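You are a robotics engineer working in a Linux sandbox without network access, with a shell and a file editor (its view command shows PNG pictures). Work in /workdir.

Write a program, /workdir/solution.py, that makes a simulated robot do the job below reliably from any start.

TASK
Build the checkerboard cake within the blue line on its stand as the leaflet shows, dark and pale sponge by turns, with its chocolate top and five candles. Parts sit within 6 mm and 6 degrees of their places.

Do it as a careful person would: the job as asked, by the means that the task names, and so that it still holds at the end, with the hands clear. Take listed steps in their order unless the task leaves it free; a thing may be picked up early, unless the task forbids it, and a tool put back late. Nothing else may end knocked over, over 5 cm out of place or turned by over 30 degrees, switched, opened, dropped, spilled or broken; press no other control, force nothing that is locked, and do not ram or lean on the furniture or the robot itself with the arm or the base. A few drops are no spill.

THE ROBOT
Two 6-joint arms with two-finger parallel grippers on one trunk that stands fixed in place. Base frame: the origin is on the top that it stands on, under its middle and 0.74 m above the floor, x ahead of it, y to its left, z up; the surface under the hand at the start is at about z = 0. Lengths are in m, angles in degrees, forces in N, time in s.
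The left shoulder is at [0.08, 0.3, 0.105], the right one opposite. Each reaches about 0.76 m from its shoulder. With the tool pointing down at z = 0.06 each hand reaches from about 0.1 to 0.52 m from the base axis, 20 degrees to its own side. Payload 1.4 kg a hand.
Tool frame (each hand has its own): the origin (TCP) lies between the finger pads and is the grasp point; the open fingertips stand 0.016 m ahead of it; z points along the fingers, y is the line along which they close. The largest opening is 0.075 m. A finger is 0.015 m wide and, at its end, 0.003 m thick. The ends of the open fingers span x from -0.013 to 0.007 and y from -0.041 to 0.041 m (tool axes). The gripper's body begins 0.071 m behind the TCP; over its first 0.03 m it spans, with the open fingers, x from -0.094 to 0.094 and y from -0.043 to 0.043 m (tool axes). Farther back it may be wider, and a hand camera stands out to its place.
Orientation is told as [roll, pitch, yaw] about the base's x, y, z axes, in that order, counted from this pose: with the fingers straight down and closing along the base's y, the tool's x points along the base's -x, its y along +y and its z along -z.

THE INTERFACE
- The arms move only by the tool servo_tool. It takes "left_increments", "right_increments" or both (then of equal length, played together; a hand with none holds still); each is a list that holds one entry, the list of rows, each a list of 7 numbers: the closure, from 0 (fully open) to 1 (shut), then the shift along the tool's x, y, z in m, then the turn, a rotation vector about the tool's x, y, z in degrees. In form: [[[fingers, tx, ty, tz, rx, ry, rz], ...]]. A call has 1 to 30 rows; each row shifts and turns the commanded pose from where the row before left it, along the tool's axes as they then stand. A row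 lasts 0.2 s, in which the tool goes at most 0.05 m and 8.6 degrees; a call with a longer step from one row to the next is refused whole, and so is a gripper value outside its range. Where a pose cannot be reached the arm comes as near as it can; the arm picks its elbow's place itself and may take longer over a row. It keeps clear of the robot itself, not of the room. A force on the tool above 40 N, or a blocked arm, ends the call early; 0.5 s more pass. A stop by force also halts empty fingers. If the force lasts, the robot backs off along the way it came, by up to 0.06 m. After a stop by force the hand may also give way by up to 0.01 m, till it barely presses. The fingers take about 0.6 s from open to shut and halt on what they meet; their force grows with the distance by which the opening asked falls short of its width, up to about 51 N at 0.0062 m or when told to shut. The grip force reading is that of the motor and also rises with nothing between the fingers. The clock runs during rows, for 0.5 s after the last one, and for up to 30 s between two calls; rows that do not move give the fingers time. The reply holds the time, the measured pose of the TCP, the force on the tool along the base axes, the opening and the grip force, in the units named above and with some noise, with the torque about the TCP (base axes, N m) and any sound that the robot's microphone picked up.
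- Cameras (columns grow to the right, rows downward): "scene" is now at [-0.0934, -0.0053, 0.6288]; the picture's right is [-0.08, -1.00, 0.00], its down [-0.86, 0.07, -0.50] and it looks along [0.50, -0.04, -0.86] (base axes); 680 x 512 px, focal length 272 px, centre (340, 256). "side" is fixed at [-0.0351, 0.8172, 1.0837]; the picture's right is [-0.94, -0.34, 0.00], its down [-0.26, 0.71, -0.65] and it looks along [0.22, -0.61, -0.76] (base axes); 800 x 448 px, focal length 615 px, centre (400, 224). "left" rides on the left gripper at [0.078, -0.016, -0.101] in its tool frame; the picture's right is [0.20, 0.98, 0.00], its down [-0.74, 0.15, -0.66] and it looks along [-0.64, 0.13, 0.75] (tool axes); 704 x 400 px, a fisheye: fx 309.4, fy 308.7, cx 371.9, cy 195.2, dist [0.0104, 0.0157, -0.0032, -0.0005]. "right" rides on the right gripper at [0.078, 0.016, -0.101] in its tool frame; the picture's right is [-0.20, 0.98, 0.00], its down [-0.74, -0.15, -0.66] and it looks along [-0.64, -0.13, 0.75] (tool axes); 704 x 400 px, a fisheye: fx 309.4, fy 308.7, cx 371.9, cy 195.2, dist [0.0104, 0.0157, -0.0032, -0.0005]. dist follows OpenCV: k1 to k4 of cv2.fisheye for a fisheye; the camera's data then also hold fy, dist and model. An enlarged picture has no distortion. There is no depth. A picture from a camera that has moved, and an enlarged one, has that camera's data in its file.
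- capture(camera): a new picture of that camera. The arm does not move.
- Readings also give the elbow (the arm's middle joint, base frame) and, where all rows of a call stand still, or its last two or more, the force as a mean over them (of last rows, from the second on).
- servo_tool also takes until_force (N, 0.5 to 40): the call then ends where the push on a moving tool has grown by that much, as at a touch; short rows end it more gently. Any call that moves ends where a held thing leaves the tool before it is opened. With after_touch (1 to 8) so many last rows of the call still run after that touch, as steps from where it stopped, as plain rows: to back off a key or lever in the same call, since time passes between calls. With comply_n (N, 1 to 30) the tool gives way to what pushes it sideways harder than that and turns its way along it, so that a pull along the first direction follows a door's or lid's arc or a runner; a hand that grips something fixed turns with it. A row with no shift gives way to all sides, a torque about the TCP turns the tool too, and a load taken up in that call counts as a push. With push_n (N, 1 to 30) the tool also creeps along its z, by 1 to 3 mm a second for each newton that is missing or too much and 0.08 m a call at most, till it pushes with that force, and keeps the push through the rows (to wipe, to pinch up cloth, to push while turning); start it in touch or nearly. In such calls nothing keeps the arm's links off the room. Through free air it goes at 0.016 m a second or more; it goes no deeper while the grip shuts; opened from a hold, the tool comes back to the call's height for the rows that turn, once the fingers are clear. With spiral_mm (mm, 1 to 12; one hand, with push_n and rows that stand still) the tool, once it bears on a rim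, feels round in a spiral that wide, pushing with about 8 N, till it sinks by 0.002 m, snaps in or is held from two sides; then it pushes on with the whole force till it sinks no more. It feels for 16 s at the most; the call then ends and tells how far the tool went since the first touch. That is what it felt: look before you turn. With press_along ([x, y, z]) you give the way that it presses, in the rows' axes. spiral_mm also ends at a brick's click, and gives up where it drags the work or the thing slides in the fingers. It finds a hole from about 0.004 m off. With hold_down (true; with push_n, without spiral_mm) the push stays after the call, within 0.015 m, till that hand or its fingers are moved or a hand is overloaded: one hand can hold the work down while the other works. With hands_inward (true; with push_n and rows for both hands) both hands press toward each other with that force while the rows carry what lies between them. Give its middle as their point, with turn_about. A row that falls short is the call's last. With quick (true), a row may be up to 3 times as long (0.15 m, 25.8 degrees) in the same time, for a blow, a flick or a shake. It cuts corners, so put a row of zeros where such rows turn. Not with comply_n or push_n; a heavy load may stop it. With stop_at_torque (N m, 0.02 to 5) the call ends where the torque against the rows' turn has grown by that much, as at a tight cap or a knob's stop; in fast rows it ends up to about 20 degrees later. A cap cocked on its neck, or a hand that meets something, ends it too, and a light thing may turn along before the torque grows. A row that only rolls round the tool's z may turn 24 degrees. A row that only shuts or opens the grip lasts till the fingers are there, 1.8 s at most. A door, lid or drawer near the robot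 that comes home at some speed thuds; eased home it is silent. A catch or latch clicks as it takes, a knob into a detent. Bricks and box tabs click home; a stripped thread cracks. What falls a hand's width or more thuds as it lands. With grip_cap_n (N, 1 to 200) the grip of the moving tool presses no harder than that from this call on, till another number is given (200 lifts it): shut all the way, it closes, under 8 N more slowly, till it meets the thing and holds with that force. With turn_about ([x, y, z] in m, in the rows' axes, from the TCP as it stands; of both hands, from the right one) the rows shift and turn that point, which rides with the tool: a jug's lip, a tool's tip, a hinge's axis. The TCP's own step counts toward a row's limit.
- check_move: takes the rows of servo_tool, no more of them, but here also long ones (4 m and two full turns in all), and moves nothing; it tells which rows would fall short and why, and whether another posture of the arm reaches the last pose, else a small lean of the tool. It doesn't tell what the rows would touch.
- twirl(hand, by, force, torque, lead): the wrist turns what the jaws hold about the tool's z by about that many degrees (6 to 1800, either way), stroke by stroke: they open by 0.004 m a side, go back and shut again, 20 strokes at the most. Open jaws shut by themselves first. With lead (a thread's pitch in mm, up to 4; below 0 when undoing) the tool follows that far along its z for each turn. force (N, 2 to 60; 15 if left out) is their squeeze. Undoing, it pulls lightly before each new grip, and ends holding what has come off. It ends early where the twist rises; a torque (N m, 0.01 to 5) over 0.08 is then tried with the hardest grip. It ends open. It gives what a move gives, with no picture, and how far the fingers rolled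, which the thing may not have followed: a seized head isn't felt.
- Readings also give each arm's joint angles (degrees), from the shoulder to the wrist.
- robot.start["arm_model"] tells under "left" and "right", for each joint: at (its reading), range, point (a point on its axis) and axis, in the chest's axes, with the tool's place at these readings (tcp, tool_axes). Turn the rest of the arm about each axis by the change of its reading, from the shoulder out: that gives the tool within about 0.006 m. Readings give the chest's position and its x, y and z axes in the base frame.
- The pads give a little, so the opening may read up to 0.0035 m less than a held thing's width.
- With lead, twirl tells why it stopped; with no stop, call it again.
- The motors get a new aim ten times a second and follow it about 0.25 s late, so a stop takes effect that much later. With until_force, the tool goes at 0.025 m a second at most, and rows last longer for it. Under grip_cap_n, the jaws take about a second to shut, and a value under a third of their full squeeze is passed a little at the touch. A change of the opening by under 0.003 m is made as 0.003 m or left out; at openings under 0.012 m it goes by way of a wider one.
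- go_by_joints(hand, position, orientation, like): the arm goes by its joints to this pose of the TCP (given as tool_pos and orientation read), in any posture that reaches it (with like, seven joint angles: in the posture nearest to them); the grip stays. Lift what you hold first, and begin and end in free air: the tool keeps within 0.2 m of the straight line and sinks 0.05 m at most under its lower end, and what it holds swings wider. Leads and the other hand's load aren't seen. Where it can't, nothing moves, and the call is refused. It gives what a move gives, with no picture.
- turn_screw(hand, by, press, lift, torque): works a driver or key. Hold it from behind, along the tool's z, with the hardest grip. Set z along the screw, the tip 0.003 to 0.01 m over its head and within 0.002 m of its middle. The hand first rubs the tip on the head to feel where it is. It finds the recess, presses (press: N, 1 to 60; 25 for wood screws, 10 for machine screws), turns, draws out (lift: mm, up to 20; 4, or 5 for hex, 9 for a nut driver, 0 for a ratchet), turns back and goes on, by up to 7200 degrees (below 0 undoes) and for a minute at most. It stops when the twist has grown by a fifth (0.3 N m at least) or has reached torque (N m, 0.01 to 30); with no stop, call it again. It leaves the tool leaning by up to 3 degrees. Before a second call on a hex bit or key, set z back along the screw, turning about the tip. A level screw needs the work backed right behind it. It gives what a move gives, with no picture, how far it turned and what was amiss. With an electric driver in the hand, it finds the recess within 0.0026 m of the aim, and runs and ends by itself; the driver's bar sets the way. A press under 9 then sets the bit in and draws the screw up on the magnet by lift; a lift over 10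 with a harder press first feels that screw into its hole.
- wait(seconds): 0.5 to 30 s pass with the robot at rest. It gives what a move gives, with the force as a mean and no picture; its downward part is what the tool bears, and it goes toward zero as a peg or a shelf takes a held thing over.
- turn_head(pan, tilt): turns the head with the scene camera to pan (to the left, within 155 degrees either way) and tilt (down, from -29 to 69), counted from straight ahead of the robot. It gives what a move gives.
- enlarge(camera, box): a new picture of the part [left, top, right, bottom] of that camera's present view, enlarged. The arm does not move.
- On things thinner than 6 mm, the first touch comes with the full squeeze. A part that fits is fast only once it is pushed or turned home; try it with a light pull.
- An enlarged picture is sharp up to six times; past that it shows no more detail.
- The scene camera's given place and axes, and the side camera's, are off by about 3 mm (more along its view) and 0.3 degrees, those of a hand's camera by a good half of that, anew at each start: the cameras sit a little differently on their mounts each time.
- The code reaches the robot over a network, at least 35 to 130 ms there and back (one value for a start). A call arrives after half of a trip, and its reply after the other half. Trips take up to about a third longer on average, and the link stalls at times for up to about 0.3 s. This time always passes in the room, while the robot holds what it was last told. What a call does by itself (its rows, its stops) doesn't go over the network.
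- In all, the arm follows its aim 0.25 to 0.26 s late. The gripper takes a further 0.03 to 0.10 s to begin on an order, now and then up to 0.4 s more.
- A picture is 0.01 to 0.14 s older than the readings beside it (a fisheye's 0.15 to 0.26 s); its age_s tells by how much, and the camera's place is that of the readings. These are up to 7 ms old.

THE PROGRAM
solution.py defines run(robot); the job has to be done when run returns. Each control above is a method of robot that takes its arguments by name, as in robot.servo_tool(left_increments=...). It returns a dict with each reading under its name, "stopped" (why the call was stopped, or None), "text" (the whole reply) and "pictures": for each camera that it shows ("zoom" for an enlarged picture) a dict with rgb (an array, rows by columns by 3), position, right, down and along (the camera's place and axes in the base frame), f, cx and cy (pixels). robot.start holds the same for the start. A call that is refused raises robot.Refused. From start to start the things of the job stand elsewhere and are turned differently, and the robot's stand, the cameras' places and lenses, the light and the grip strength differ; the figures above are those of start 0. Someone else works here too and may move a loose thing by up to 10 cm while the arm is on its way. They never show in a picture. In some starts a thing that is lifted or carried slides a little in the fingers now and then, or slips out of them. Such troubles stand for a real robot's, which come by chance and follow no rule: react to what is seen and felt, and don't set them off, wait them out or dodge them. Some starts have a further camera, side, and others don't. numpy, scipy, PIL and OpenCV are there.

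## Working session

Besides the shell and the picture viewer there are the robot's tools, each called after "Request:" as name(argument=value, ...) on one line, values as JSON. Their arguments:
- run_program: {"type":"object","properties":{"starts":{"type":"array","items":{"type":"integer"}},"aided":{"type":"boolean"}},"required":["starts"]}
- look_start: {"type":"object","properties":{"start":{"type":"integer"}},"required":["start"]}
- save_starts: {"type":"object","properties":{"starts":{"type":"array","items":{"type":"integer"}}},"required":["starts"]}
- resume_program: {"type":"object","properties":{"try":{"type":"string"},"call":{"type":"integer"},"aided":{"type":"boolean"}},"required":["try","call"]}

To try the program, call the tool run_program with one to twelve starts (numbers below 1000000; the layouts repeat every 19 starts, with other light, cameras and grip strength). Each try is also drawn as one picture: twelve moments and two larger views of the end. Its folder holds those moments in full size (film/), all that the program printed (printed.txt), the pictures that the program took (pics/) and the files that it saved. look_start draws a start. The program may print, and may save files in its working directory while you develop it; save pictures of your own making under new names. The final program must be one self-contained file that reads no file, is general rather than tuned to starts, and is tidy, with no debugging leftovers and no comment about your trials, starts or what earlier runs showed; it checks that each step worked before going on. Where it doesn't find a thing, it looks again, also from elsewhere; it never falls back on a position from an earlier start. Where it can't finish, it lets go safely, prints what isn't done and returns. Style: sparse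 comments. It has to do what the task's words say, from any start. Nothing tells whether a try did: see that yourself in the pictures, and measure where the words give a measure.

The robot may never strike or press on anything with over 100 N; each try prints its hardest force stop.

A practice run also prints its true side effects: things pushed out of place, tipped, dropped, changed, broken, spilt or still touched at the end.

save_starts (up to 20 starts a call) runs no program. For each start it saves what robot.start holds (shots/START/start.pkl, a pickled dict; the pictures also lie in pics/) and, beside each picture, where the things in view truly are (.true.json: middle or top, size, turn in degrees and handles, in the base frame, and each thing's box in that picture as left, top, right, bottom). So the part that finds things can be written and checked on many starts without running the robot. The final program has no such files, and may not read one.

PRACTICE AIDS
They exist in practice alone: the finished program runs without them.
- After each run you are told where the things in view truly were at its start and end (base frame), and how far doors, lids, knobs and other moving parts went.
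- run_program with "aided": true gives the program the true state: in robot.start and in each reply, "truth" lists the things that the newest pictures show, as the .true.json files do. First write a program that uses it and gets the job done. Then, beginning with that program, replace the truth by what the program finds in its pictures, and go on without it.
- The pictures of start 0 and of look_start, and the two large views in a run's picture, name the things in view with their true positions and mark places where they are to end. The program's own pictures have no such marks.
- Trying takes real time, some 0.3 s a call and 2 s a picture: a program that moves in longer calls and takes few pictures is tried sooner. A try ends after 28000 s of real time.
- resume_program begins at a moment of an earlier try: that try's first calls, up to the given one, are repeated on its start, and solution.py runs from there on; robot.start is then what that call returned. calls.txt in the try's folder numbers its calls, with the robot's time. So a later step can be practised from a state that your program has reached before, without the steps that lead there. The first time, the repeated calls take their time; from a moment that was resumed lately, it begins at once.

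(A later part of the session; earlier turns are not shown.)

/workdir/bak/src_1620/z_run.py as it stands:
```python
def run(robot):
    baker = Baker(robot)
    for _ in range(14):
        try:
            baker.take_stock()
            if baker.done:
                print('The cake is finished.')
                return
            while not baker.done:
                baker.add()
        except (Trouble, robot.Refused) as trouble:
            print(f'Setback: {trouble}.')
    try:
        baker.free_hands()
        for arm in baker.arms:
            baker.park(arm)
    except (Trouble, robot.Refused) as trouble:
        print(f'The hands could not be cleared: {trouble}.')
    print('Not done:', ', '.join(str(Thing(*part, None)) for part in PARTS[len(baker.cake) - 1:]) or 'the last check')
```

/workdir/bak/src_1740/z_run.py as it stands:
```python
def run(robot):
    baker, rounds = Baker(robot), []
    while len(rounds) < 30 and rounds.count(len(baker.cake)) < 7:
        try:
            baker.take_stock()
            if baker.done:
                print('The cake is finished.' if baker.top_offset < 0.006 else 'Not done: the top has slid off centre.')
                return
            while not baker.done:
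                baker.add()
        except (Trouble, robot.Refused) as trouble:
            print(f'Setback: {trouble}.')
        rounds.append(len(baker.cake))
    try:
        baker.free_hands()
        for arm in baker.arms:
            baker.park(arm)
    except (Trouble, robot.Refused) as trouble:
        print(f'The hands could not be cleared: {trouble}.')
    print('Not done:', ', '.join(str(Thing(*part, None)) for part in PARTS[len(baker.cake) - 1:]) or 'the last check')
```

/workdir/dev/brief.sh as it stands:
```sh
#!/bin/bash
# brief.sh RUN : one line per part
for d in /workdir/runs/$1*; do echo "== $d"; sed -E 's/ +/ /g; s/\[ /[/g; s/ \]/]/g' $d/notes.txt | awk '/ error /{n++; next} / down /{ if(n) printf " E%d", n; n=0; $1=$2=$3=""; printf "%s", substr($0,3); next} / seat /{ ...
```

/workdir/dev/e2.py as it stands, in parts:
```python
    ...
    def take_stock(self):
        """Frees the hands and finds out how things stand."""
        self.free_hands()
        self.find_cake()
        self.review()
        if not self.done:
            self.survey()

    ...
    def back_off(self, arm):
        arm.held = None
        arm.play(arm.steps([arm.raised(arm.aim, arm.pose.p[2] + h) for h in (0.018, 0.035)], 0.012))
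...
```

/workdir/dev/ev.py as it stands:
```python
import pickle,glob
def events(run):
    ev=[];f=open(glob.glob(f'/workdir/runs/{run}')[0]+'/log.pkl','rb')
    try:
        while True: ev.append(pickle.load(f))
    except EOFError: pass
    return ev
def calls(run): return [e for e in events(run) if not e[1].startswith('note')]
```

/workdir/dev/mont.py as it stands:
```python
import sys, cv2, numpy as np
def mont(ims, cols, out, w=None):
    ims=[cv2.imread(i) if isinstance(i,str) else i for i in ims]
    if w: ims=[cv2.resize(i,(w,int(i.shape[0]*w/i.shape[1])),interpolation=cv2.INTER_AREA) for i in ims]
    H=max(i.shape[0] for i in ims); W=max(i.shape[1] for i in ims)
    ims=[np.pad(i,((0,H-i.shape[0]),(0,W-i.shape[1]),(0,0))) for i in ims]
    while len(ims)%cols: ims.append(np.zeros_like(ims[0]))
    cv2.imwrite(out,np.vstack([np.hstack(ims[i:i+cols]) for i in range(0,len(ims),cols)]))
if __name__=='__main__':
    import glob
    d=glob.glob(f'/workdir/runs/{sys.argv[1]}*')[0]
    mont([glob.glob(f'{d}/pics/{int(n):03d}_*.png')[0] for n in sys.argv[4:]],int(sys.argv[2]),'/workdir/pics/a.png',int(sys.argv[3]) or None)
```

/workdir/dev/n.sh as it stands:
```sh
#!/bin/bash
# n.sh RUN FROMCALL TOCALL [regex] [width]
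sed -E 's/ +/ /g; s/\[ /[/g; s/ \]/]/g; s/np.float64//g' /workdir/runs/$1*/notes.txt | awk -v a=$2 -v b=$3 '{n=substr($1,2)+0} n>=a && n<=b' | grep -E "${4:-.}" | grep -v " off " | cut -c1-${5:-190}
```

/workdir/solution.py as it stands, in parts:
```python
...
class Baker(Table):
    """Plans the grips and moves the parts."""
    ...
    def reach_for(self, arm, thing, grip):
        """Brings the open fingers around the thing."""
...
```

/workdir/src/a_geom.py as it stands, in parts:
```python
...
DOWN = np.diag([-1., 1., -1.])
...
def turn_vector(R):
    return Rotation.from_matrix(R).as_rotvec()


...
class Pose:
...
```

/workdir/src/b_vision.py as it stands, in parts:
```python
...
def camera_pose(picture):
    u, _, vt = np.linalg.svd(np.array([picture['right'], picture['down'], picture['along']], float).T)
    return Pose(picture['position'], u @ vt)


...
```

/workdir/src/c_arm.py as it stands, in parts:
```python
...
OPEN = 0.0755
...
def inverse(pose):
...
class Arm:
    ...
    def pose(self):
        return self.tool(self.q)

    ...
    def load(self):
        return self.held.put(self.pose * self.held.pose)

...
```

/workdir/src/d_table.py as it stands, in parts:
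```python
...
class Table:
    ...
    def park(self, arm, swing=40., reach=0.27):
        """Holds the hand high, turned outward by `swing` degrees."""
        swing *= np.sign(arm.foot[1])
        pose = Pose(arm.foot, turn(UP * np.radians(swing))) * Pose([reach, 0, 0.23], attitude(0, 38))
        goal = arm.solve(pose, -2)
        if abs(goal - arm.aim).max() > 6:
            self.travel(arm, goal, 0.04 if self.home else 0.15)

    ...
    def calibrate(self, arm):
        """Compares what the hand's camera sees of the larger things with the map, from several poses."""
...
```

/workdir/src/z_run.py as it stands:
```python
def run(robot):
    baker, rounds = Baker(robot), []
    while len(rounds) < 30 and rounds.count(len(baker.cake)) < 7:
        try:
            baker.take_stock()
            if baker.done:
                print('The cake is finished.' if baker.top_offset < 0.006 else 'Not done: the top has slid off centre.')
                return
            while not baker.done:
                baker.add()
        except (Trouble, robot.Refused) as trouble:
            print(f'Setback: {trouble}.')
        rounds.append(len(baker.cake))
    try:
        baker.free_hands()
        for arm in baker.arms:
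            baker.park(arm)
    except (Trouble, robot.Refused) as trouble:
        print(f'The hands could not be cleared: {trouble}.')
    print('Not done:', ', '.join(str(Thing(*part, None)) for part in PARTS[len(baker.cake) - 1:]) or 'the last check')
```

```bash
cd /workdir; python3 - <<'E'
import pickle,numpy as np
out=pickle.load(open('runs/039_start21/grip.pkl','rb'))
for k in out:
    print(k,' | '.join(' '.join('%.1f/%.0f(%.1f)'%s if i==len(v)-2 else '%.1f/%.1f'%s[:2] for i,s in enumerate(v) if i>=len(v)-2) for v in out[k]))
E
```

```text
S0 40.1/2(2.2) 40.3/3.5 | 38.2/6(2.5) 37.8/5.8 | 40.1/4(2.2) 40.1/3.2 | 40.9/3(2.0) 40.9/2.7 | 40.1/3(2.2) 40.1/3.3 | 40.9/2(2.0) 40.9/2.5 | 40.1/3(2.0) 40.1/3.3 | 40.3/3(2.2) 40.3/3.6 | 38.4/6(2.6) 38.2/5.8 | 40.5/3(2.0) 40.5/2.7 | 39.7/4(2.0) 39.7/3.8 | 40.3/4(2.0) 40.1/3.3 | 40.3/3(2.3) 40.3/3.2 | 38.2/6(2.5) 38.0/5.2 | 40.7/2(2.1) 40.9/2.7 | 40.5/3(2.0) 40.5/3.1 | 39.7/4(2.0) 39.7/3.1 | 40.1/3(2.4) 40.1/3.2 | 40.3/3(2.2) 40.3/2.8 | 39.7/4(2.0) 39.5/4.1 | 40.3/3(2.6) 40.3/3.1 | 43.9/2(2.0) 43.9/2.3 | 40.5/4(2.7) 40.3/3.4 | 43.1/4(2.5) 42.2/2.9 | 40.7/3(2.0) 40.7/2.3 | 40.1/4(2.1) 40.1/3.0 | 40.7/2(2.5) 40.7/2.1 | 40.5/3(2.0) 40.5/2.5 | 39.5/4(2.5) 39.5/3.8 | 40.5/3(2.2) 40.5/2.9 | 40.3/3(2.2) 40.3/3.1 | 40.3/3(2.0) 40.1/3.3 | 39.3/3(2.7) 39.3/3.9 | 39.7/4(2.2) 39.7/3.6 | 40.7/3(2.2) 40.7/2.5 | 40.5/3(2.0) 40.5/3.0
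pos43 38.8/5(1.6) 38.8/4.5 | 43.1/2(1.4) 43.1/2.5 | 37.8/6(1.4) 37.8/5.5 | 40.9/2(1.4) 40.9/2.4 | 39.1/4(1.4) 39.1/3.5 | 41.2/2(1.6) 41.2/2.2 | 38.6/4(1.4) 38.6/4.9 | 35.3/16(2.3) 34.8/6.7 | 37.4/4(1.4) 37.4/2.8 | 36.1/5(1.5) 35.9/4.6 | 39.5/2(1.4) 39.5/1.3 | 37.6/3(2.0) 37.4/3.0 | 35.3/6(1.9) 35.3/5.1 | 38.4/2(1.6) 38.4/2.6 | 38.2/2(1.5) 38.2/2.2 | 37.2/3(1.6) 37.2/3.1 | 37.0/4(1.6) 37.0/3.3 | 38.4/2(1.6) 38.4/2.3 | 38.4/3(1.4) 38.2/2.8 | 33.8/10(2.1) 33.3/6.9 | 37.4/20(2.1) 34.6/4.5 | 36.3/3(1.6) 36.3/2.9 | 35.9/3(1.9) 35.9/2.6 | 35.3/14(2.2) 33.6/6.4 | 35.5/3(1.7) 35.5/3.2 | 39.3/2(1.8) 36.3/2.4 | 36.3/2(2.4) 36.3/2.1 | 36.1/3(1.6) 36.1/2.6 | 35.9/3(2.0) 35.9/3.1 | 35.7/3(1.8) 35.7/3.3 | 36.3/2(1.6) 36.3/2.6 | 35.9/3(1.9) 35.9/3.2 | 35.7/3(1.6) 35.7/2.8 | 36.5/2(1.6) 36.5/3.0 | 36.3/3(1.6) 36.3/2.9 | 35.3/4(2.1) 35.3/3.2
floor36 35.0/4(2.5) 34.8/4.2 | 35.2/4(2.4) 35.2/3.6 | 35.3/3(2.4) 35.3/3.5 | 35.7/3(2.4) 35.7/2.6 | 29.8/18(2.5) 35.9/3.0 | 35.5/2(2.2) 35.5/1.7 | 35.3/3(2.3) 35.3/2.3 | 35.3/2(2.2) 35.3/2.2 | 35.3/2(2.1) 35.3/1.7 | 35.9/0(2.3) 36.3/2.2 | 37.8/2(2.4) 37.8/2.9 | 35.7/3(2.1) 35.5/2.6 | 35.5/2(2.2) 35.5/2.2 | 35.3/3(2.3) 35.3/1.8 | 36.3/3(2.3) 36.3/2.7 | 35.2/2(2.3) 35.2/1.9 | 35.7/2(2.4) 35.7/2.4 | 35.5/2(2.3) 35.5/1.2 | 35.3/3(2.3) 35.2/2.1 | 35.0/2(2.0) 35.2/2.7 | 35.7/2(2.2) 35.7/2.4 | 35.7/3(2.0) 35.5/2.5 | 37.0/3(2.4) 37.0/2.5 | 35.5/2(2.1) 35.5/2.2 | 35.5/2(2.2) 35.5/2.5 | 36.7/3(2.2) 35.5/0.1 | 35.2/3(2.2) 35.2/1.7 | 35.0/2(2.2) 35.0/2.4 | 35.5/3(2.1) 35.5/2.3 | 36.3/3(2.8) 35.9/2.4 | 35.5/2(2.2) 35.5/2.0 | 33.6/4(2.4) 36.3/0.2 | 35.0/2(2.1) 35.0/2.4 | 35.5/2(2.2) 35.5/1.9 | 35.2/2(2.2) 35.2/1.5 | 36.1/2(2.6) 36.1/2.4
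cap2 35.5/2(2.6) 35.5/2.1 | 36.9/2(2.6) 37.0/3.1 | 35.3/2(2.6) 35.3/1.8 | 36.9/2(2.6) 36.9/1.8 | 37.2/1(2.6) 37.2/2.4 | 36.7/1(2.6) 36.7/1.5 | 37.0/3(2.6) 37.0/2.3 | 35.3/2(2.6) 35.5/1.5 | 37.8/2(2.6) 37.8/2.4 | 35.5/3(2.6) 35.5/2.2 | 37.8/2(2.6) 37.8/1.4 | 35.3/1(2.6) 35.3/1.2 | 37.8/3(2.4) 37.8/2.3 | 35.3/2(2.6) 35.3/2.4 | 36.7/2(2.6) 36.9/2.2 | 35.3/1(2.6) 35.3/1.3 | 33.1/3(3.1) 32.9/3.2 | 35.3/2(2.6) 35.3/1.4 | 36.7/2(2.6) 36.5/1.4 | 33.6/4(3.1) 33.4/2.6 | 33.4/4(3.1) 33.3/2.8 | 35.7/2(2.6) 35.7/1.5 | 33.4/3(3.2) 33.4/2.7 | 35.9/1(3.3) 31.9/4.3 | 33.6/3(3.1) 33.6/1.9 | 33.3/3(3.1) 33.3/2.5 | 30.8/7(3.2) 30.0/6.4 | 32.9/3(2.7) 32.9/2.8 | 34.4/1(2.6) 34.4/1.6 | 35.0/2(2.6) 35.0/1.9 | 37.2/1(2.6) 37.2/2.0 | 36.7/2(2.6) 36.7/2.1 | 37.0/2(2.7) 37.0/2.2 | 34.8/2(2.8) 34.8/2.2 | 36.9/1(2.6) 34.8/1.3 | 37.2/2(2.6) 37.2/2.4
cap1.2+3.5 32.1/3(1.4) 32.1/4.0 | 34.4/2(1.4) 34.4/1.9 | 33.1/2(1.9) 33.1/2.0 | 31.2/4(1.4) 31.2/5.0 | 29.6/7(2.0) 30.0/6.3 | 31.2/4(1.4) 31.2/4.7 | 31.2/4(1.4) 31.4/4.5 | 31.4/4(1.5) 31.4/4.1 | 34.8/2(1.4) 34.8/2.3 | 31.2/5(1.4) 31.2/4.5 | 35.5/2(1.4) 35.5/2.5 | 28.7/15(1.9) 28.5/7.2 | 33.3/2(1.4) 33.3/2.2 | 30.4/3(1.4) 30.4/3.7 | 27.7/4(1.9) 28.5/7.3 | 35.0/2(1.4) 35.0/2.4 | 31.2/3(2.3) 31.2/3.3 | 31.2/4(1.4) 31.2/3.1 | 31.0/3(1.4) 31.2/3.4 | 31.0/2(1.4) 31.0/3.2 | 29.1/7(2.0) 28.9/6.0 | 35.3/2(1.4) 35.3/2.8 | 29.8/4(1.4) 29.8/4.8 | 35.2/2(1.4) 35.2/2.0 | 30.2/4(1.4) 30.2/3.6 | 30.2/4(1.4) 30.2/3.9 | 29.8/4(2.0) 30.0/4.1 | 30.2/4(1.4) 30.2/3.9 | 29.3/6(1.9) 29.3/5.3 | 31.5/3(2.0) 31.5/2.4 | 30.8/4(1.4) 30.8/3.6 | 27.0/15(1.9) 28.3/5.1 | 29.6/5(1.4) 29.6/4.9 | 34.4/2(1.4) 34.4/2.4 | 29.3/6(2.0) 29.1/5.5 | 30.4/3(1.9) 30.4/3.6
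```

```bash
cd /workdir; cat > dev/x_grip.py <<'E'
@guarded
def run(robot):
    b = Baker(robot)
    b.take_stock()
    for arm in b.arms: b.calibrate(arm); b.park(arm)
    rounds = sorted((t for t in b.loose if t.kind == 'round'), key=lambda t: t.pose.p[0])
    larges = sorted((t for t in b.loose if t.kind == 'large'), key=lambda t: t.pose.p[0] + t.pose.p[1])
    clock = [0]
    def jaw(width, cap, n=4):
        t = clock[0]
        r = robot.servo_tool(**{arm.side + '_increments': [[[float(1 - width / OPEN), 0, 0, 0, 0, 0, 0]] * n]}, grip_cap_n=cap)
        clock[0] = r['clock']
        return r[arm.side + '_width'] * 1e3, r[arm.side + '_grip_force'], r['clock'] - t
    out = {}
    for thing, (wide, cap, count) in zip(rounds + larges, [(0.055, 3.5, 70), (0.055, 2.5, 70), (0.066, 3.5, 50), (0.043, 9., 50), (0.032, 9., 50), (0.032, 7., 50)]):
        plan = b.plan(thing, thing.pose); arm = plan.arm
        b.reach_for(arm, thing, plan.grip)
        name = f'{thing} {wide} {cap}'; out[name] = []
        for k in range(count):
            jaw(wide, 200., 5)
            out[name].append([jaw(0., cap), jaw(0., cap, 3)])
        jaw(wide, 200.); arm.closure = 1 - wide / OPEN; b.back_off(arm); b.park(arm)
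        pickle.dump(out, open('grip.pkl', 'wb'))
E
python3 build.py x_grip
```

```text
x_grip 1624 lines
```

Request:
run_program(starts=[34,21], aided=true)

```text
start 34: the program ran to its end; ended at 2037 s after 1128 calls; force stops 0; side effects: none; picture: runs/040_start34/film.png
truly, at the start (base frame, m): cake stand middle [0.417, -0.27, 0.034], turned -90.0 degrees; chocolate sponge round middle [0.312, -0.43, 0.027], turned -90.0 degrees; small vanilla sponge ring middle [0.247, -0.65, 0.027], turned -180.0 degrees; large chocolate sponge ring middle [0.454, 0.09, 0.027], turned -90.0 degrees; vanilla sponge round middle [0.397, -0.43, 0.027], turned -90.0 degrees; small chocolate sponge ring middle [0.15, -0.486, 0.013], turned 105.0 degrees; large vanilla sponge ring middle [0.29, 0.09, 0.027], turned -90.0 degrees; chocolate sponge round middle [0.481, -0.452, 0.027], turned -139.0 degrees; small vanilla sponge ring middle [0.292, -0.07, 0.027], turned -90.0 degrees; large chocolate sponge ring middle [0.452, -0.075, 0.027], turned -90.0 degrees; chocolate cake top middle [0.442, -0.6, 0.026], turned -90.0 degrees; birthday candle middle [0.244, -0.19, 0.054], turned -90.0 degrees; birthday candle middle [0.244, -0.235, 0.054], turned -90.0 degrees; birthday candle middle [0.244, -0.28, 0.054], turned -90.0 degrees; birthday candle middle [0.244, -0.325, 0.054], turned -90.0 degrees; birthday candle middle [0.244, -0.37, 0.054], turned -90.0 degrees
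truly, at the end (base frame, m): cake stand middle [0.417, -0.27, 0.034], turned -90.0 degrees; chocolate sponge round middle [0.312, -0.43, 0.027], turned -93.0 degrees; small vanilla sponge ring middle [0.247, -0.65, 0.027], turned 180.0 degrees; large chocolate sponge ring middle [0.459, 0.09, 0.027], turned -85.0 degrees; vanilla sponge round middle [0.396, -0.43, 0.027], turned -94.0 degrees; small chocolate sponge ring middle [0.15, -0.486, 0.013], turned 105.0 degrees; large vanilla sponge ring middle [0.296, 0.088, 0.027], turned -84.0 degrees; chocolate sponge round middle [0.482, -0.454, 0.027], turned -141.0 degrees; small vanilla sponge ring middle [0.292, -0.07, 0.027], turned -90.0 degrees; large chocolate sponge ring middle [0.456, -0.075, 0.027], turned -94.0 degrees; chocolate cake top middle [0.442, -0.6, 0.026], turned -90.0 degrees; birthday candle middle [0.244, -0.19, 0.054], turned -90.0 degrees; birthday candle middle [0.244, -0.235, 0.054], turned -90.0 degrees; birthday candle middle [0.244, -0.28, 0.054], turned -90.0 degrees; birthday candle middle [0.244, -0.325, 0.054], turned -90.0 degrees; birthday candle middle [0.244, -0.37, 0.054], turned -90.0 degrees

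start 21: the program ran to its end; ended at 2111 s after 1128 calls; force stops 0; side effects: none; picture: runs/040_start21/film.png
truly, at the start (base frame, m): cake stand middle [0.416, -0.23, 0.034], turned -90.0 degrees; chocolate sponge round middle [0.31, -0.389, 0.027], turned -90.0 degrees; small vanilla sponge ring middle [0.214, -0.625, 0.027], turned -96.0 degrees; large chocolate sponge ring middle [0.454, 0.13, 0.027], turned -90.0 degrees; vanilla sponge round middle [0.395, -0.389, 0.027], turned -90.0 degrees; small chocolate sponge ring middle [0.221, -0.487, 0.027], turned -84.0 degrees; large vanilla sponge ring middle [0.29, 0.131, 0.027], turned -90.0 degrees; chocolate sponge round middle [0.48, -0.39, 0.027], turned -90.0 degrees; small vanilla sponge ring middle [0.291, -0.029, 0.027], turned -90.0 degrees; large chocolate sponge ring middle [0.451, -0.035, 0.027], turned -90.0 degrees; chocolate cake top middle [0.44, -0.56, 0.026], turned -90.0 degrees; birthday candle middle [0.243, -0.149, 0.054], turned -90.0 degrees; birthday candle middle [0.243, -0.194, 0.054], turned -90.0 degrees; birthday candle middle [0.243, -0.239, 0.054], turned -90.0 degrees; birthday candle middle [0.243, -0.284, 0.054], turned -90.0 degrees; birthday candle middle [0.243, -0.329, 0.054], turned -90.0 degrees
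truly, at the end (base frame, m): cake stand middle [0.416, -0.23, 0.034], turned -90.0 degrees; chocolate sponge round middle [0.312, -0.39, 0.027], turned -87.0 degrees; small vanilla sponge ring middle [0.214, -0.625, 0.027], turned -96.0 degrees; large chocolate sponge ring middle [0.461, 0.13, 0.027], turned -85.0 degrees; vanilla sponge round middle [0.398, -0.39, 0.027], turned -93.0 degrees; small chocolate sponge ring middle [0.221, -0.487, 0.027], turned -84.0 degrees; large vanilla sponge ring middle [0.292, 0.13, 0.027], turned -86.0 degrees; chocolate sponge round middle [0.483, -0.391, 0.027], turned -93.0 degrees; small vanilla sponge ring middle [0.291, -0.029, 0.027], turned -90.0 degrees; large chocolate sponge ring middle [0.454, -0.034, 0.027], turned -93.0 degrees; chocolate cake top middle [0.44, -0.56, 0.026], turned -90.0 degrees; birthday candle middle [0.243, -0.149, 0.054], turned -90.0 degrees; birthday candle middle [0.243, -0.194, 0.054], turned -90.0 degrees; birthday candle middle [0.243, -0.239, 0.054], turned -90.0 degrees; birthday candle middle [0.243, -0.284, 0.054], turned -90.0 degrees; birthday candle middle [0.243, -0.329, 0.054], turned -90.0 degrees
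```

```bash
cd /workdir; cat > dev/t49.py <<'E'
import pickle,sys,glob,numpy as np
np.set_printoptions(precision=1,suppress=True,linewidth=220)
for f in sorted(glob.glob(f'/workdir/runs/{sys.argv[1]}*/grip.pkl')):
  out=pickle.load(open(f,'rb')); print(f)
  for k,v in out.items():
    v=np.array(v); print(k,'median',np.median(v,0).ravel(),'first/last',np.median(v[:12,-1,0]).round(1),np.median(v[-12:,-1,0]).round(1),'min w',np.sort(v[:,:,0].min(1))[:5],'max F',np.sort(v[:,:,1].max(1))[-4:],'min F',np.sort(v[:,-1,1])[:3])
E
python3 dev/t49.py 040
```

```text
/workdir/runs/040_start21/grip.pkl
dark round 0.055 3.5 median [40.7  3.1  2.2 40.3  3.1  1.2] first/last 40.7 39.7 min w [37.6 37.8 37.8 37.8 38. ] max F [ 6.   6.6 11.4 11.8] min F [1.5 2.  2. ]
pale round 0.055 2.5 median [40.9  2.6  2.  40.9  2.7  1.2] first/last 41.0 40.9 min w [38.  38.  38.4 38.4 38.4] max F [5.4 5.5 5.5 5.9] min F [1.4 1.7 1.7]
dark round 0.066 3.5 median [40.3  3.2  2.8 40.3  3.3  1.2] first/last 40.3 40.2 min w [38.2 38.4 38.4 38.4 38.6] max F [5.3 5.4 5.4 6. ] min F [1.9 2.1 2.1]
dark large ring 0.043 9.0 median [21.4  5.6  3.2 20.3  6.5  1.2] first/last 20.3 20.3 min w [20.1 20.1 20.1 20.1 20.1] max F [8.7 9.1 9.4 9.9] min F [4.3 4.6 4.6]
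pale large ring 0.032 9.0 median [21.7  6.   2.5 20.3  6.7  1.4] first/last 20.4 20.3 min w [19.9 20.1 20.1 20.1 20.1] max F [ 9.1  9.2  9.3 11.7] min F [4.1 4.2 4.7]
dark large ring 0.032 7.0 median [22.2  3.8  2.2 21.5  3.5  1.2] first/last 21.6 21.5 min w [20.3 21.1 21.1 21.1 21.3] max F [ 4.8  5.   5.3 15.5] min F [2.5 2.7 2.8]
/workdir/runs/040_start34/grip.pkl
dark round 0.055 3.5 median [39.5  3.   2.  39.5  3.1  1.2] first/last 39.7 39.2 min w [36.4 38.1 38.1 38.1 38.1] max F [ 7.9 13.7 14.3 15.3] min F [2. 2. 2.]
pale round 0.055 2.5 median [41.3  2.3  2.  41.3  2.4  1.2] first/last 41.3 41.3 min w [39.9 39.9 40.3 40.6 40.9] max F [3.2 3.4 3.5 3.5] min F [1.3 1.3 1.5]
dark round 0.066 3.5 median [40.3  3.   2.7 40.3  3.1  1.2] first/last 40.6 40.1 min w [38.1 39.2 39.2 39.2 39.2] max F [4.6 4.7 4.9 5.7] min F [1.7 1.9 1.9]
dark large ring 0.043 9.0 median [21.   5.3  3.3 20.3  6.8  1.2] first/last 20.3 19.9 min w [19.9 19.9 19.9 19.9 19.9] max F [ 7.9  8.1  8.6 10. ] min F [4.3 4.4 4.6]
pale large ring 0.032 9.0 median [21.3  5.5  2.5 20.6  6.6  1.4] first/last 20.6 20.4 min w [20.3 20.3 20.3 20.3 20.3] max F [8.3 9.1 9.6 9.8] min F [4.2 4.3 4.5]
dark large ring 0.032 7.0 median [21.7  3.7  2.5 21.3  3.3  1.2] first/last 21.3 21.3 min w [20.3 20.3 20.3 20.6 20.6] max F [15.2 18.8 18.9 20.5] min F [1.9 2.5 2.5]
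```

```bash
cd /workdir; dev/n.sh 038_start19 600 662 "error|held|hole|cross|cake|last" 170 | head -44; grep -A12 "c64[0-4] " runs/038_start19/notes.txt | grep " off " | sed -E 's/ +/ /g' | head -12
```

```text
c600 p235 cake 0.77 125.5 [0.7 -0.4 -0.2] [0. 0.5] [0.5 0.4 0.4] | true [417. -70. 34.] t0 miss [9. 0.3 -0.5]
c600 p235 last 0.77 123.82 [-0. 0. -0.] rel [-2.1 -0.2 78.] -0.73 [0.1 0.1 0.] | true [416. -70. 144.] t0 miss [7.9 1. -0.5]
c616 p243 held 0.88 176.43 [-1.3 0.3 -0.7] [-0.6 -0.] [0.3 0.5 0.7] 6.8 None | true [243. -125. 81.] t0 miss [6.2 1.2 4.4]
c619 p245 held 0.88 178.58 [-0.1 0.1 0.] [-0.3 0.4] [0.2 0.3 0.4] 6.8 None | true [373. -40. 211.] t1 miss [6.8 0.9 1.4]
c619 p245 cake 0.84 225.22 [-0.8 0.3 -0.1] [0.1 0.1] [0.3 0.2 0.2] | true [417. -70. 34.] t0 miss [8.1 0.7 -0.6]
c619 p245 last 0.85 229.82 [0. -0. 0.] rel [-2.1 -0.2 78.] -0.69 [0.1 0.1 0.] | true [416. -70. 144.] t0 miss [7.3 0.7 -0.6]
c619 p245 hole 1.0 48.0 [-0. 0.1 -0.]
c619 p245 error [-0. -2.5 15.9] 0.51 | true rel [0.8 -1.8 38.8]
c625 p247 held 0.88 177.94 [0.1 0. -0.] [0.2 0.1] [0.2 0.3 0.4] 6.8 None | true [373. -40. 194.] t1 miss [4.9 2.1 1.]
c625 p247 cake 0.79 217.59 [-0.9 0.9 0.1] [0. 0.2] [0.3 0.2 0.2] | true [417. -70. 34.] t0 miss [7.3 1.6 -0.5]
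c625 p247 last 0.82 224.87 [0. 0. -0.] rel [-2. -0.2 78.] -0.54 [0.1 0.1 0.] | true [416. -70. 144.] t0 miss [6.2 1.8 -0.5]
c625 p247 hole 0.97 34.85 [-0.1 0. -0.]
c627 p248 cake 0.92 220.07 [1.2 -1.2 -1.1] [0.4 -0.2] [0.4 0.1 0.7] | true [417. -70. 34.] t0 miss [8.3 0.5 -1.5]
c627 p248 last 0.8 119.36 [0.3 0.2 -0.] rel [-1.8 0. 78.] -0.3 [0.1 0.1 0.] | true [416. -70. 144.] t0 miss [8.4 0.1 -1.5]
c627 p248 hole 1.0 37.0 [-0.5 0.1 0.]
c627 p248 cross 0.72 64.36 gap [-0.1 0. -0.1 -0.] step [-0. 0. -0.1] parallax 33.94 None
c627 p248 error [-0.9 -2. -1.5] 0.2 | true rel [0.8 -1.8 21.8]
c633 p250 held 0.88 177.26 [-0. -0. -0.] [-0.2 0.] [0.2 0.3 0.4] 6.8 None | true [372. -38. 196.] t1 miss [5.6 1.5 1.6]
c633 p250 cake 0.81 233.87 [0.4 -0.2 -0.] [0.1 0.1] [0.2 0.2 0.2] | true [417. -70. 34.] t0 miss [7.7 1.4 -0.5]
c633 p250 last 0.84 234.01 [-0. -0. 0.] rel [-2.1 -0.2 78.] -0.58 [0.1 0.1 0.] | true [416. -70. 144.] t0 miss [6.7 1.4 -0.5]
c633 p250 hole 0.9 43.33 [-0.1 0. 0.]
c633 p250 error [-1.5 -0.2 1.] 0.3 | true rel [-0.2 0.2 23.8]
c636 p252 held 0.88 178.63 [0. 0. -0.] [0.2 0.3] [0.2 0.3 0.4] 6.8 None | true [372. -39. 194.] t2 miss [5.8 1.6 1.9]
c636 p252 cake 0.83 234.32 [-0.1 -0.2 -0.] [0.1 0.1] [0.2 0.2 0.2] | true [417. -70. 34.] t0 miss [7.6 1.2 -0.5]
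c636 p252 last 0.85 232.71 [-0. -0. 0.] rel [-2.1 -0.2 78.] -0.61 [0.1 0.1 0.] | true [416. -70. 144.] t0 miss [6.7 1.1 -0.5]
c636 p252 hole 0.97 37.64 [-0.1 0. 0.]
c636 p252 error [-1.4 -1. -0.7] 0.24 | true rel [-0.2 -0.8 21.8]
c641 p254 held 0.88 179.22 [0. 0. -0.] [0.1 0.2] [0.2 0.3 0.4] 6.8 None | true [372. -39. 195.] t1 miss [6.3 1.4 1.1]
c641 p254 cake 0.82 235.21 [0.3 0.2 -0.1] [0.1 0.1] [0.2 0.2 0.2] | true [417. -70. 34.] t0 miss [7.9 1.4 -0.6]
c641 p254 last 0.84 230.81 [0. -0. -0.] rel [-2.1 -0.2 78.] -0.63 [0.1 0.1 0.] | true [416. -70. 144.] t0 miss [7. 1.4 -0.6]
c641 p254 hole 0.97 38.0 [-0.1 0. 0.]
c641 p254 error [-1.3 -1.3 -0.4] 0.16 | true rel [-0.2 -0.8 22.8]
c646 p256 held 0.89 179.02 [0. 0. -0.] [-0. 0.4] [0.2 0.3 0.4] 6.8 None | true [372. -38. 194.] t2 miss [6.4 0.7 1.6]
c646 p256 cake 0.83 234.29 [-0. -0.2 0.1] [0.1 0.1] [0.2 0.2 0.2] | true [417. -70. 34.] t0 miss [7.9 1.2 -0.4]
c646 p256 last 0.85 230.43 [0. -0. 0.] rel [-2.1 -0.2 78.] -0.64 [0.1 0.1 0.] | true [416. -70. 144.] t0 miss [6.9 1.2 -0.4]
c646 p256 hole 0.97 37.0 [-0.1 -0. 0.]
c646 p256 error [-1. -1. -1.1] 0.34 | true rel [-0.2 0.2 21.8]
c652 p258 held 0.88 177.47 [0. 0. -0.] [0. 0.4] [0.2 0.3 0.4] 6.8 None | true [372. -39. 194.] t2 miss [6.2 1.3 2.1]
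c652 p258 cake 0.83 234.89 [-0.1 0.1 0.1] [0. 0.1] [0.2 0.2 0.2] | true [417. -70. 34.] t0 miss [7.8 1.3 -0.3]
c652 p258 last 0.85 232.17 [0. 0. -0.] rel [-2.1 -0.2 78.] -0.61 [0.1 0.1 0.] | true [416. -70. 144.] t0 miss [6.8 1.2 -0.3]
c652 p258 hole 0.97 38.0 [-0.1 0. 0.]
c652 p258 error [-1. -1.4 -0.6] 0.29 | true rel [-0.2 -0.8 21.8]
c658 p260 held 0.89 177.96 [-0. -0. -0.1] [0. 0.] [0.2 0.3 0.4] 6.8 None | true [373. -39. 195.] t1 miss [5. 1.6 1.8]
c658 p260 cake 0.81 222.9 [-0.4 0.5 0.1] [0. 0.1] [0.3 0.2 0.2] | true [417. -70. 34.] t0 miss [7.3 1.8 -0.2]
c642 p254 off [ 0.5 -1.1 0.1] [-0.3 -0.2 0.2 -0.1 0.2 0.1] [ 0.5 -1.8 3. -1.3 0. -0.3]
c643 p254 off [ 0.1 -0.2 2. ] [-0.1 -0.1 -0.3 0.1 0.1 0. ] [ 0.4 -1.9 3. -1.3 0.1 -0.3]
c644 p254 off [-0. 0.1 -0.5] [ 0.1 0.2 -0.2 0.2 -0.1 0.1] [ 0.3 -1.9 2.9 -1.3 0.2 -0.3]
c647 p256 off [ 0.4 0.4 -0.8] [ 0.1 0.1 0. -0.1 -0.1 0.1] [ 0.4 -1.8 2.9 -1.2 0.1 -0.2]
c648 p256 off [ 0.1 -0.9 -0.9] [-0.2 0. 0.2 0. 0.1 0.1] [ 0.4 -1.8 2.9 -1.2 0.1 -0.2]
c649 p256 off [-0.3 0.6 -1. ] [ 0.1 0. 0.2 -0.1 0. -0. ] [ 0.3 -1.8 2.9 -1.2 0.1 -0.1]
c650 p256 off [-0.3 -0.1 -0.4] [ 0.1 0.1 -0. 0.1 -0.2 -0. ] [ 0.4 -1.8 3. -1.3 0.1 -0.1]
```

```bash
cd /workdir/dev; cat > t50.py <<'E'
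from lib import *
from ev import *
C=calls(sys.argv[1]); a,b=int(sys.argv[2]),int(sys.argv[3]); side=sys.argv[4]
st=C[0][3]; foot=np.array([.06,-.3 if side=='right' else .3,0])
def rd(r): return Pose(r[side+'_tool_pos'],Rotation.from_euler('xyz',r[side+'_orientation'],True).as_matrix()@DOWN)
mount=rd(st).inverse()*camera_pose(st['pictures'][side])
for n,name,kw,r in C:
    if a<=n<=b:
        if name=='servo_tool': print(n,'servo',len(list(kw.values())[0][0]),rd(r).p*1e3,r[side+'_orientation'],r[side+'_joint angles'])
        elif name=='capture':
            p=camera_pose(r['pictures'][side])*mount.inverse(); print(n,'   pic  ',p.p*1e3,Rotation.from_matrix(p.R@DOWN).as_euler('xyz',True), r.get(side+'_tool_pos'))
E
python3 t50.py 038_start19 633 658 right;  grep -E "^c6(3[4-9]|4[0-9]|5[0-6]) " ../runs/038_start19/notes.txt | grep " off " | sed -E 's/ +/ /g' | cut -c1-40
```

```text
634 servo 11 [366.9 -29.1 224.7] [0.9, -26.2, 52.1] [40.1, 21.6, 0.0, 56.4, 76.4, 83.8, -10.8]
635    pic   [365.62 -30.14 224.31] [  0.85 -26.2   52.16] None
637 servo 11 [366.6 -29.  222.4] [1.1, -26.1, 52.1] [40.0, 21.5, 0.0, 57.0, 76.0, 83.6, -10.9]
638 servo 11 [366.9 -29.2 227.1] [0.9, -26.9, 52.1] [40.0, 21.1, 0.0, 56.7, 76.0, 83.7, -10.9]
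639 servo 11 [366.9 -29.3 225. ] [0.9, -26.3, 52.0] [40.1, 21.6, 0.0, 56.4, 76.4, 83.9, -10.7]
640    pic   [366.07 -30.21 224.51] [  0.82 -26.25  52.03] None
642 servo 11 [367.8 -30.2 225.1] [1.0, -26.5, 51.9] [39.8, 21.4, 0.0, 56.7, 76.2, 83.6, -10.9]
643 servo 11 [367.3 -29.2 227. ] [0.9, -26.7, 52.0] [40.0, 21.4, 0.0, 56.2, 76.3, 83.7, -10.8]
644 servo 11 [367.2 -28.9 224.4] [0.7, -26.2, 52.2] [40.2, 21.7, 0.0, 56.4, 76.4, 84.1, -10.8]
645    pic   [366.2  -29.83 223.88] [  0.59 -26.16  52.26] None
647 servo 11 [367.7 -28.8 224.2] [0.7, -26.3, 52.3] [40.1, 21.6, 0.0, 56.6, 76.1, 84.0, -11.0]
648 servo 11 [367.4 -30.1 224.1] [1.0, -26.2, 52.1] [39.9, 21.6, 0.0, 56.6, 76.3, 83.7, -10.9]
649 servo 11 [367.  -28.6 224. ] [0.9, -26.3, 52.2] [40.1, 21.5, 0.0, 56.7, 76.1, 83.8, -10.9]
650 servo 11 [367.  -29.3 224.6] [0.7, -26.2, 52.2] [40.1, 21.7, 0.0, 56.2, 76.5, 84.0, -10.9]
651    pic   [366.06 -30.19 224.38] [  0.64 -26.17  52.31] None
653 servo 11 [366.8 -28.6 226.3] [0.9, -26.6, 52.4] [40.1, 21.5, 0.0, 56.2, 76.4, 83.7, -11.0]
654 servo 11 [366.8 -28.6 223.8] [0.9, -26.4, 52.2] [40.1, 21.4, 0.0, 56.9, 75.9, 83.8, -10.9]
655 servo 11 [367.2 -29.8 224.3] [0.8, -26.3, 52.2] [40.0, 21.5, 0.0, 56.6, 76.2, 83.8, -11.0]
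656 servo 11 [366.7 -29.1 225.4] [1.0, -26.4, 52.2] [40.1, 21.6, 0.0, 56.3, 76.4, 83.7, -11.0]
657    pic   [365.93 -30.07 225.07] [  0.89 -26.34  52.31] None
c634 p250 off [-0.1 -0. -0.3] [ 0. 0.2 -
c637 p252 off [-0.4 0.3 -2.6] [ 0. 0.1 0
c638 p252 off [-0. 0.2 1.9] [-0. -0.3 0.
c639 p252 off [-0.1 0. -0. ] [ 0. 0.2 -0
c642 p254 off [ 0.5 -1.1 0.1] [-0.3 -0.2
c643 p254 off [ 0.1 -0.2 2. ] [-0.1 -0.1
c644 p254 off [-0. 0.1 -0.5] [ 0.1 0.2 -
c647 p256 off [ 0.4 0.4 -0.8] [ 0.1 0.1 
c648 p256 off [ 0.1 -0.9 -0.9] [-0.2 0. 
c649 p256 off [-0.3 0.6 -1. ] [ 0.1 0. 0
c650 p256 off [-0.3 -0.1 -0.4] [ 0.1 0.1
c653 p258 off [-0.3 0.5 1.2] [ 0. -0. -0
c654 p258 off [-0.3 0.5 -1.3] [ 0.1 -0.1
c655 p258 off [ 0.1 -0.7 -0.7] [-0.1 -0.
c656 p258 off [-0.4 0. 0.3] [-0. -0. -0.
```

```bash
cd /workdir/dev; cat > t51.py <<'E'
from lib import *
from ev import *
import os
for d in sorted(glob.glob('/workdir/runs/'+sys.argv[1]+'*')):
  C=calls(os.path.basename(d)); st=C[0][3]; line=d[-7:]
  for side in('right','left'):
    def rd(r): return Pose(r[side+'_tool_pos'],Rotation.from_euler('xyz',r[side+'_orientation'],True).as_matrix()@DOWN)
    mount=rd(st).inverse()*camera_pose(st['pictures'][side]); D=[]
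    for c0,c1 in zip(C,C[1:]):
        if c0[1]=='servo_tool' and c1[1]=='capture' and side in c1[3]['pictures'] and side+'_increments' in c0[2]:
            e=rd(c0[3]).inverse()*camera_pose(c1[3]['pictures'][side])*mount.inverse(); D.append(np.r_[e.p*1e3,np.degrees(turn_vector(e.R))])
    D=np.array(D)
    if len(D): line+=f' | {side} {len(D)} {np.median(D,0)[:3].round(1)} iqr {np.subtract(*np.percentile(D,[75,25],0))[:3].round(1)} mount {(mount.p*1e3).round(1)}'
  print(line)
E
python3 t51.py 038
```

```text
start19 | right 163 [ 1.3  0.2 -0.3] iqr [0.4 0.3 0.2] mount [ 77.2  15.6 -99.3] | left 31 [0.2 0.2 0.2] iqr [0.3 0.4 0.3] mount [  76.7  -15.7 -101.1]
start20 | right 133 [ 0.4 -0.  -0.1] iqr [0.3 0.2 0.2] mount [ 77.8  16.4 -99.9] | left 32 [-0.2 -0.3 -0.1] iqr [0.3 0.2 0.2] mount [  78.   -16.4 -101.1]
start21 | right 146 [ 0.5 -0.1 -0.2] iqr [0.3 0.2 0.3] mount [ 77.5  15.8 -99.6]
start24 | right 156 [ 0.8  0.2 -0.5] iqr [0.4 0.2 0.2] mount [ 77.8  16.  -99.1]
start29 | right 121 [ 0.8 -0.1  0.2] iqr [0.4 0.3 0.2] mount [ 77.3  16.  -99.7] | left 32 [ 0.  -0.3 -0.2] iqr [0.4 0.3 0.3] mount [  77.8  -15.  -101.1]
start31 | right 118 [ 0.7 -0.2 -0.1] iqr [0.3 0.3 0.3] mount [ 77.3  16.1 -99.6] | left 30 [ 0.1 -0.3  0.1] iqr [0.3 0.3 0.3] mount [  78.1  -15.3 -101.3]
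start32 | right 136 [ 1.  -0.1  0.1] iqr [0.5 0.3 0.2] mount [ 77.3  15.9 -99.6] | left 37 [0.5 0.1 0.2] iqr [0.3 0.2 0.3] mount [  77.2  -15.3 -101.2]
start33 | right 153 [ 0.7 -0.1  0.2] iqr [0.3 0.3 0.2] mount [ 77.1  16.  -99.9]
start34 | right 137 [ 0.1 -0.1  0. ] iqr [0.2 0.2 0.2] mount [  78.    15.9 -100.1]
start35 | right 153 [0.5 0.1 0.1] iqr [0.3 0.3 0.3] mount [ 77.7  16.3 -99.9]
start36 | right 142 [ 0.5 -0.  -0.2] iqr [0.3 0.2 0.3] mount [ 77.6  15.9 -99.8]
start39 | right 31 [ 0.2 -0.1 -0.1] iqr [0.5 0.2 0.3] mount [ 77.5  16.1 -99.8] | left 24 [ 0.  -0.   0.2] iqr [0.3 0.2 0.2] mount [  77.5  -15.6 -101.2]
```

```bash
cd /workdir; for r in 034_start23 034_start27 038_start24 038_start33 038_start35 038_start36 038_start20; do echo == $r; dev/brief.sh $r 420 | grep -A2 -E "dark top" | grep -v candle; done
```

```text
== 034_start23
c343 p130 [1191s cpu 41] dark top right 1.87 slid? E4 [0.5 -0.4 3.] 0.57 -3.0 | true rel [-2. 2. 0.5] t0  seat 0.86 162.2 [-2.4 1.5 0.4] 0.53 [] | true [415. -69. 144.] t0 
  c377 p143 TROUBLE the dark top has not stayed in its place  seat 0.8 164.57 [-1.8 1.4 -0.5] 0.24 [] | true [415. -69. 144.] t0 
== 034_start27
c344 p134 [1175s cpu 54] dark top right 0.54 slid? slid? E3 [-1.1 -0.3 3.] 0.68 -3.0 | true rel [-2. 2. 0.5] t0  seat 0.85 158.13 [-2.1 1.7 -0.9] 0.2 [] | true [413. -189. 144.] t0 
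  c373 p146 TROUBLE the dark top has not stayed in its place  seat 0.8 163.7 [-2.4 2.1 -1.1] 0.39 [] | true [413. -189. 144.] t0 
c380 p149 [1269s cpu 58] dark top right 1.38 slid? slid? E2 [-2.8 -0.6 3.] 0.51 -3.0 | true rel [-2. 0. 0.5] t0 E3 [0.6 -0.3 3.] 0.43 -3.0 | true rel [1. 0. 0.5] t0  seat 0.85 156.87 [1.3 -0.4 -0.8] 0.23 [] | true [416. -191. 144.] t0 
== 038_start24
c285 p113 [1038s cpu 31] dark top right 0.76 E4 [0.7 -0.2 3.] 0.34 -3.0 | true rel [3. -3. 0.5] t0  seat 0.85 146.74 [2.5 -3.1 0.3] 0.12 [] | true [420. -273. 144.] t0 
  c321 p126 TROUBLE the dark top has not stayed in its place  seat 0.81 164.86 [1.7 -2.6 0.9] 0.52 [] | true [420. -273. 144.] t0 
c328 p129 [1192s cpu 35] dark top right 1.93 E3 [0.5 0.4 3.] 0.1 -3.0 | true rel [1. 0. 0.5] t0  seat 0.85 153.08 [0.4 0.2 0.1] 0.17 [] | true [418. -270. 144.] t0 
== 038_start33
c326 p125 [1188s cpu 35] dark top right 0.57 E3 [-0.9 -0.3 3.] 0.78 -3.0 | true rel [1. -2. 0.5] t0  seat 0.85 154.63 [1.6 -2.1 -1.] 0.59 [] | true [418. -222. 144.] t0 
  c360 p137 TROUBLE the dark top has not stayed in its place  seat 0.8 163.04 [1. -2.2 -0.4] 0.21 [] | true [418. -222. 144.] t0 
== 038_start35
c348 p133 [1259s cpu 41] dark top right 0.46 E3 [0.3 0.6 3.] 0.97 -3.0 | true rel [2. -2. 0.5] t0  seat 0.8 133.75 [3.2 -2.3 0.2] 0.86 [] | true [419. -272. 144.] t0 
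  c381 p145 TROUBLE the dark top has not stayed in its place  seat 0.78 158.43 [1.8 -2.1 -1.] 0.79 [] | true [419. -272. 144.] t0 
c388 p148 [1404s cpu 45] dark top right 1.37 E3 [1.1 -0.3 3.] 0.72 -3.0 | true rel [1. 0. 0.5] t0  seat 0.81 152.4 [2.1 -0.7 0.3] 0.82 [] | true [418. -270. 144.] t0 
== 038_start36
c315 p124 [1208s cpu 40] dark top right 0.61 E2 [-0.1 1. 3.] 0.66 -3.0 | true rel [2. -2. 0.5] t0  seat 0.83 148.99 [2. -2. -0.6] 0.44 [] | true [419. -272. 144.] t0 
  c346 p135 TROUBLE the dark top has not stayed in its place  seat 0.79 159.95 [1.6 -2. -0.4] 0.47 [] | true [419. -272. 144.] t0 
== 038_start20
c435 p165 [1713s cpu 63] dark top right 1.83 slid? E3 [-0.4 -1.4 3.] 0.18 -3.0 | true rel [-2. 1. -0.5] t0
  c466 p177 TROUBLE the cake is not where it was  seat 0.83 171.42 [-2.7 0.6 0.1] 0.24 [] | true [415. -70. 144.] t0 
```

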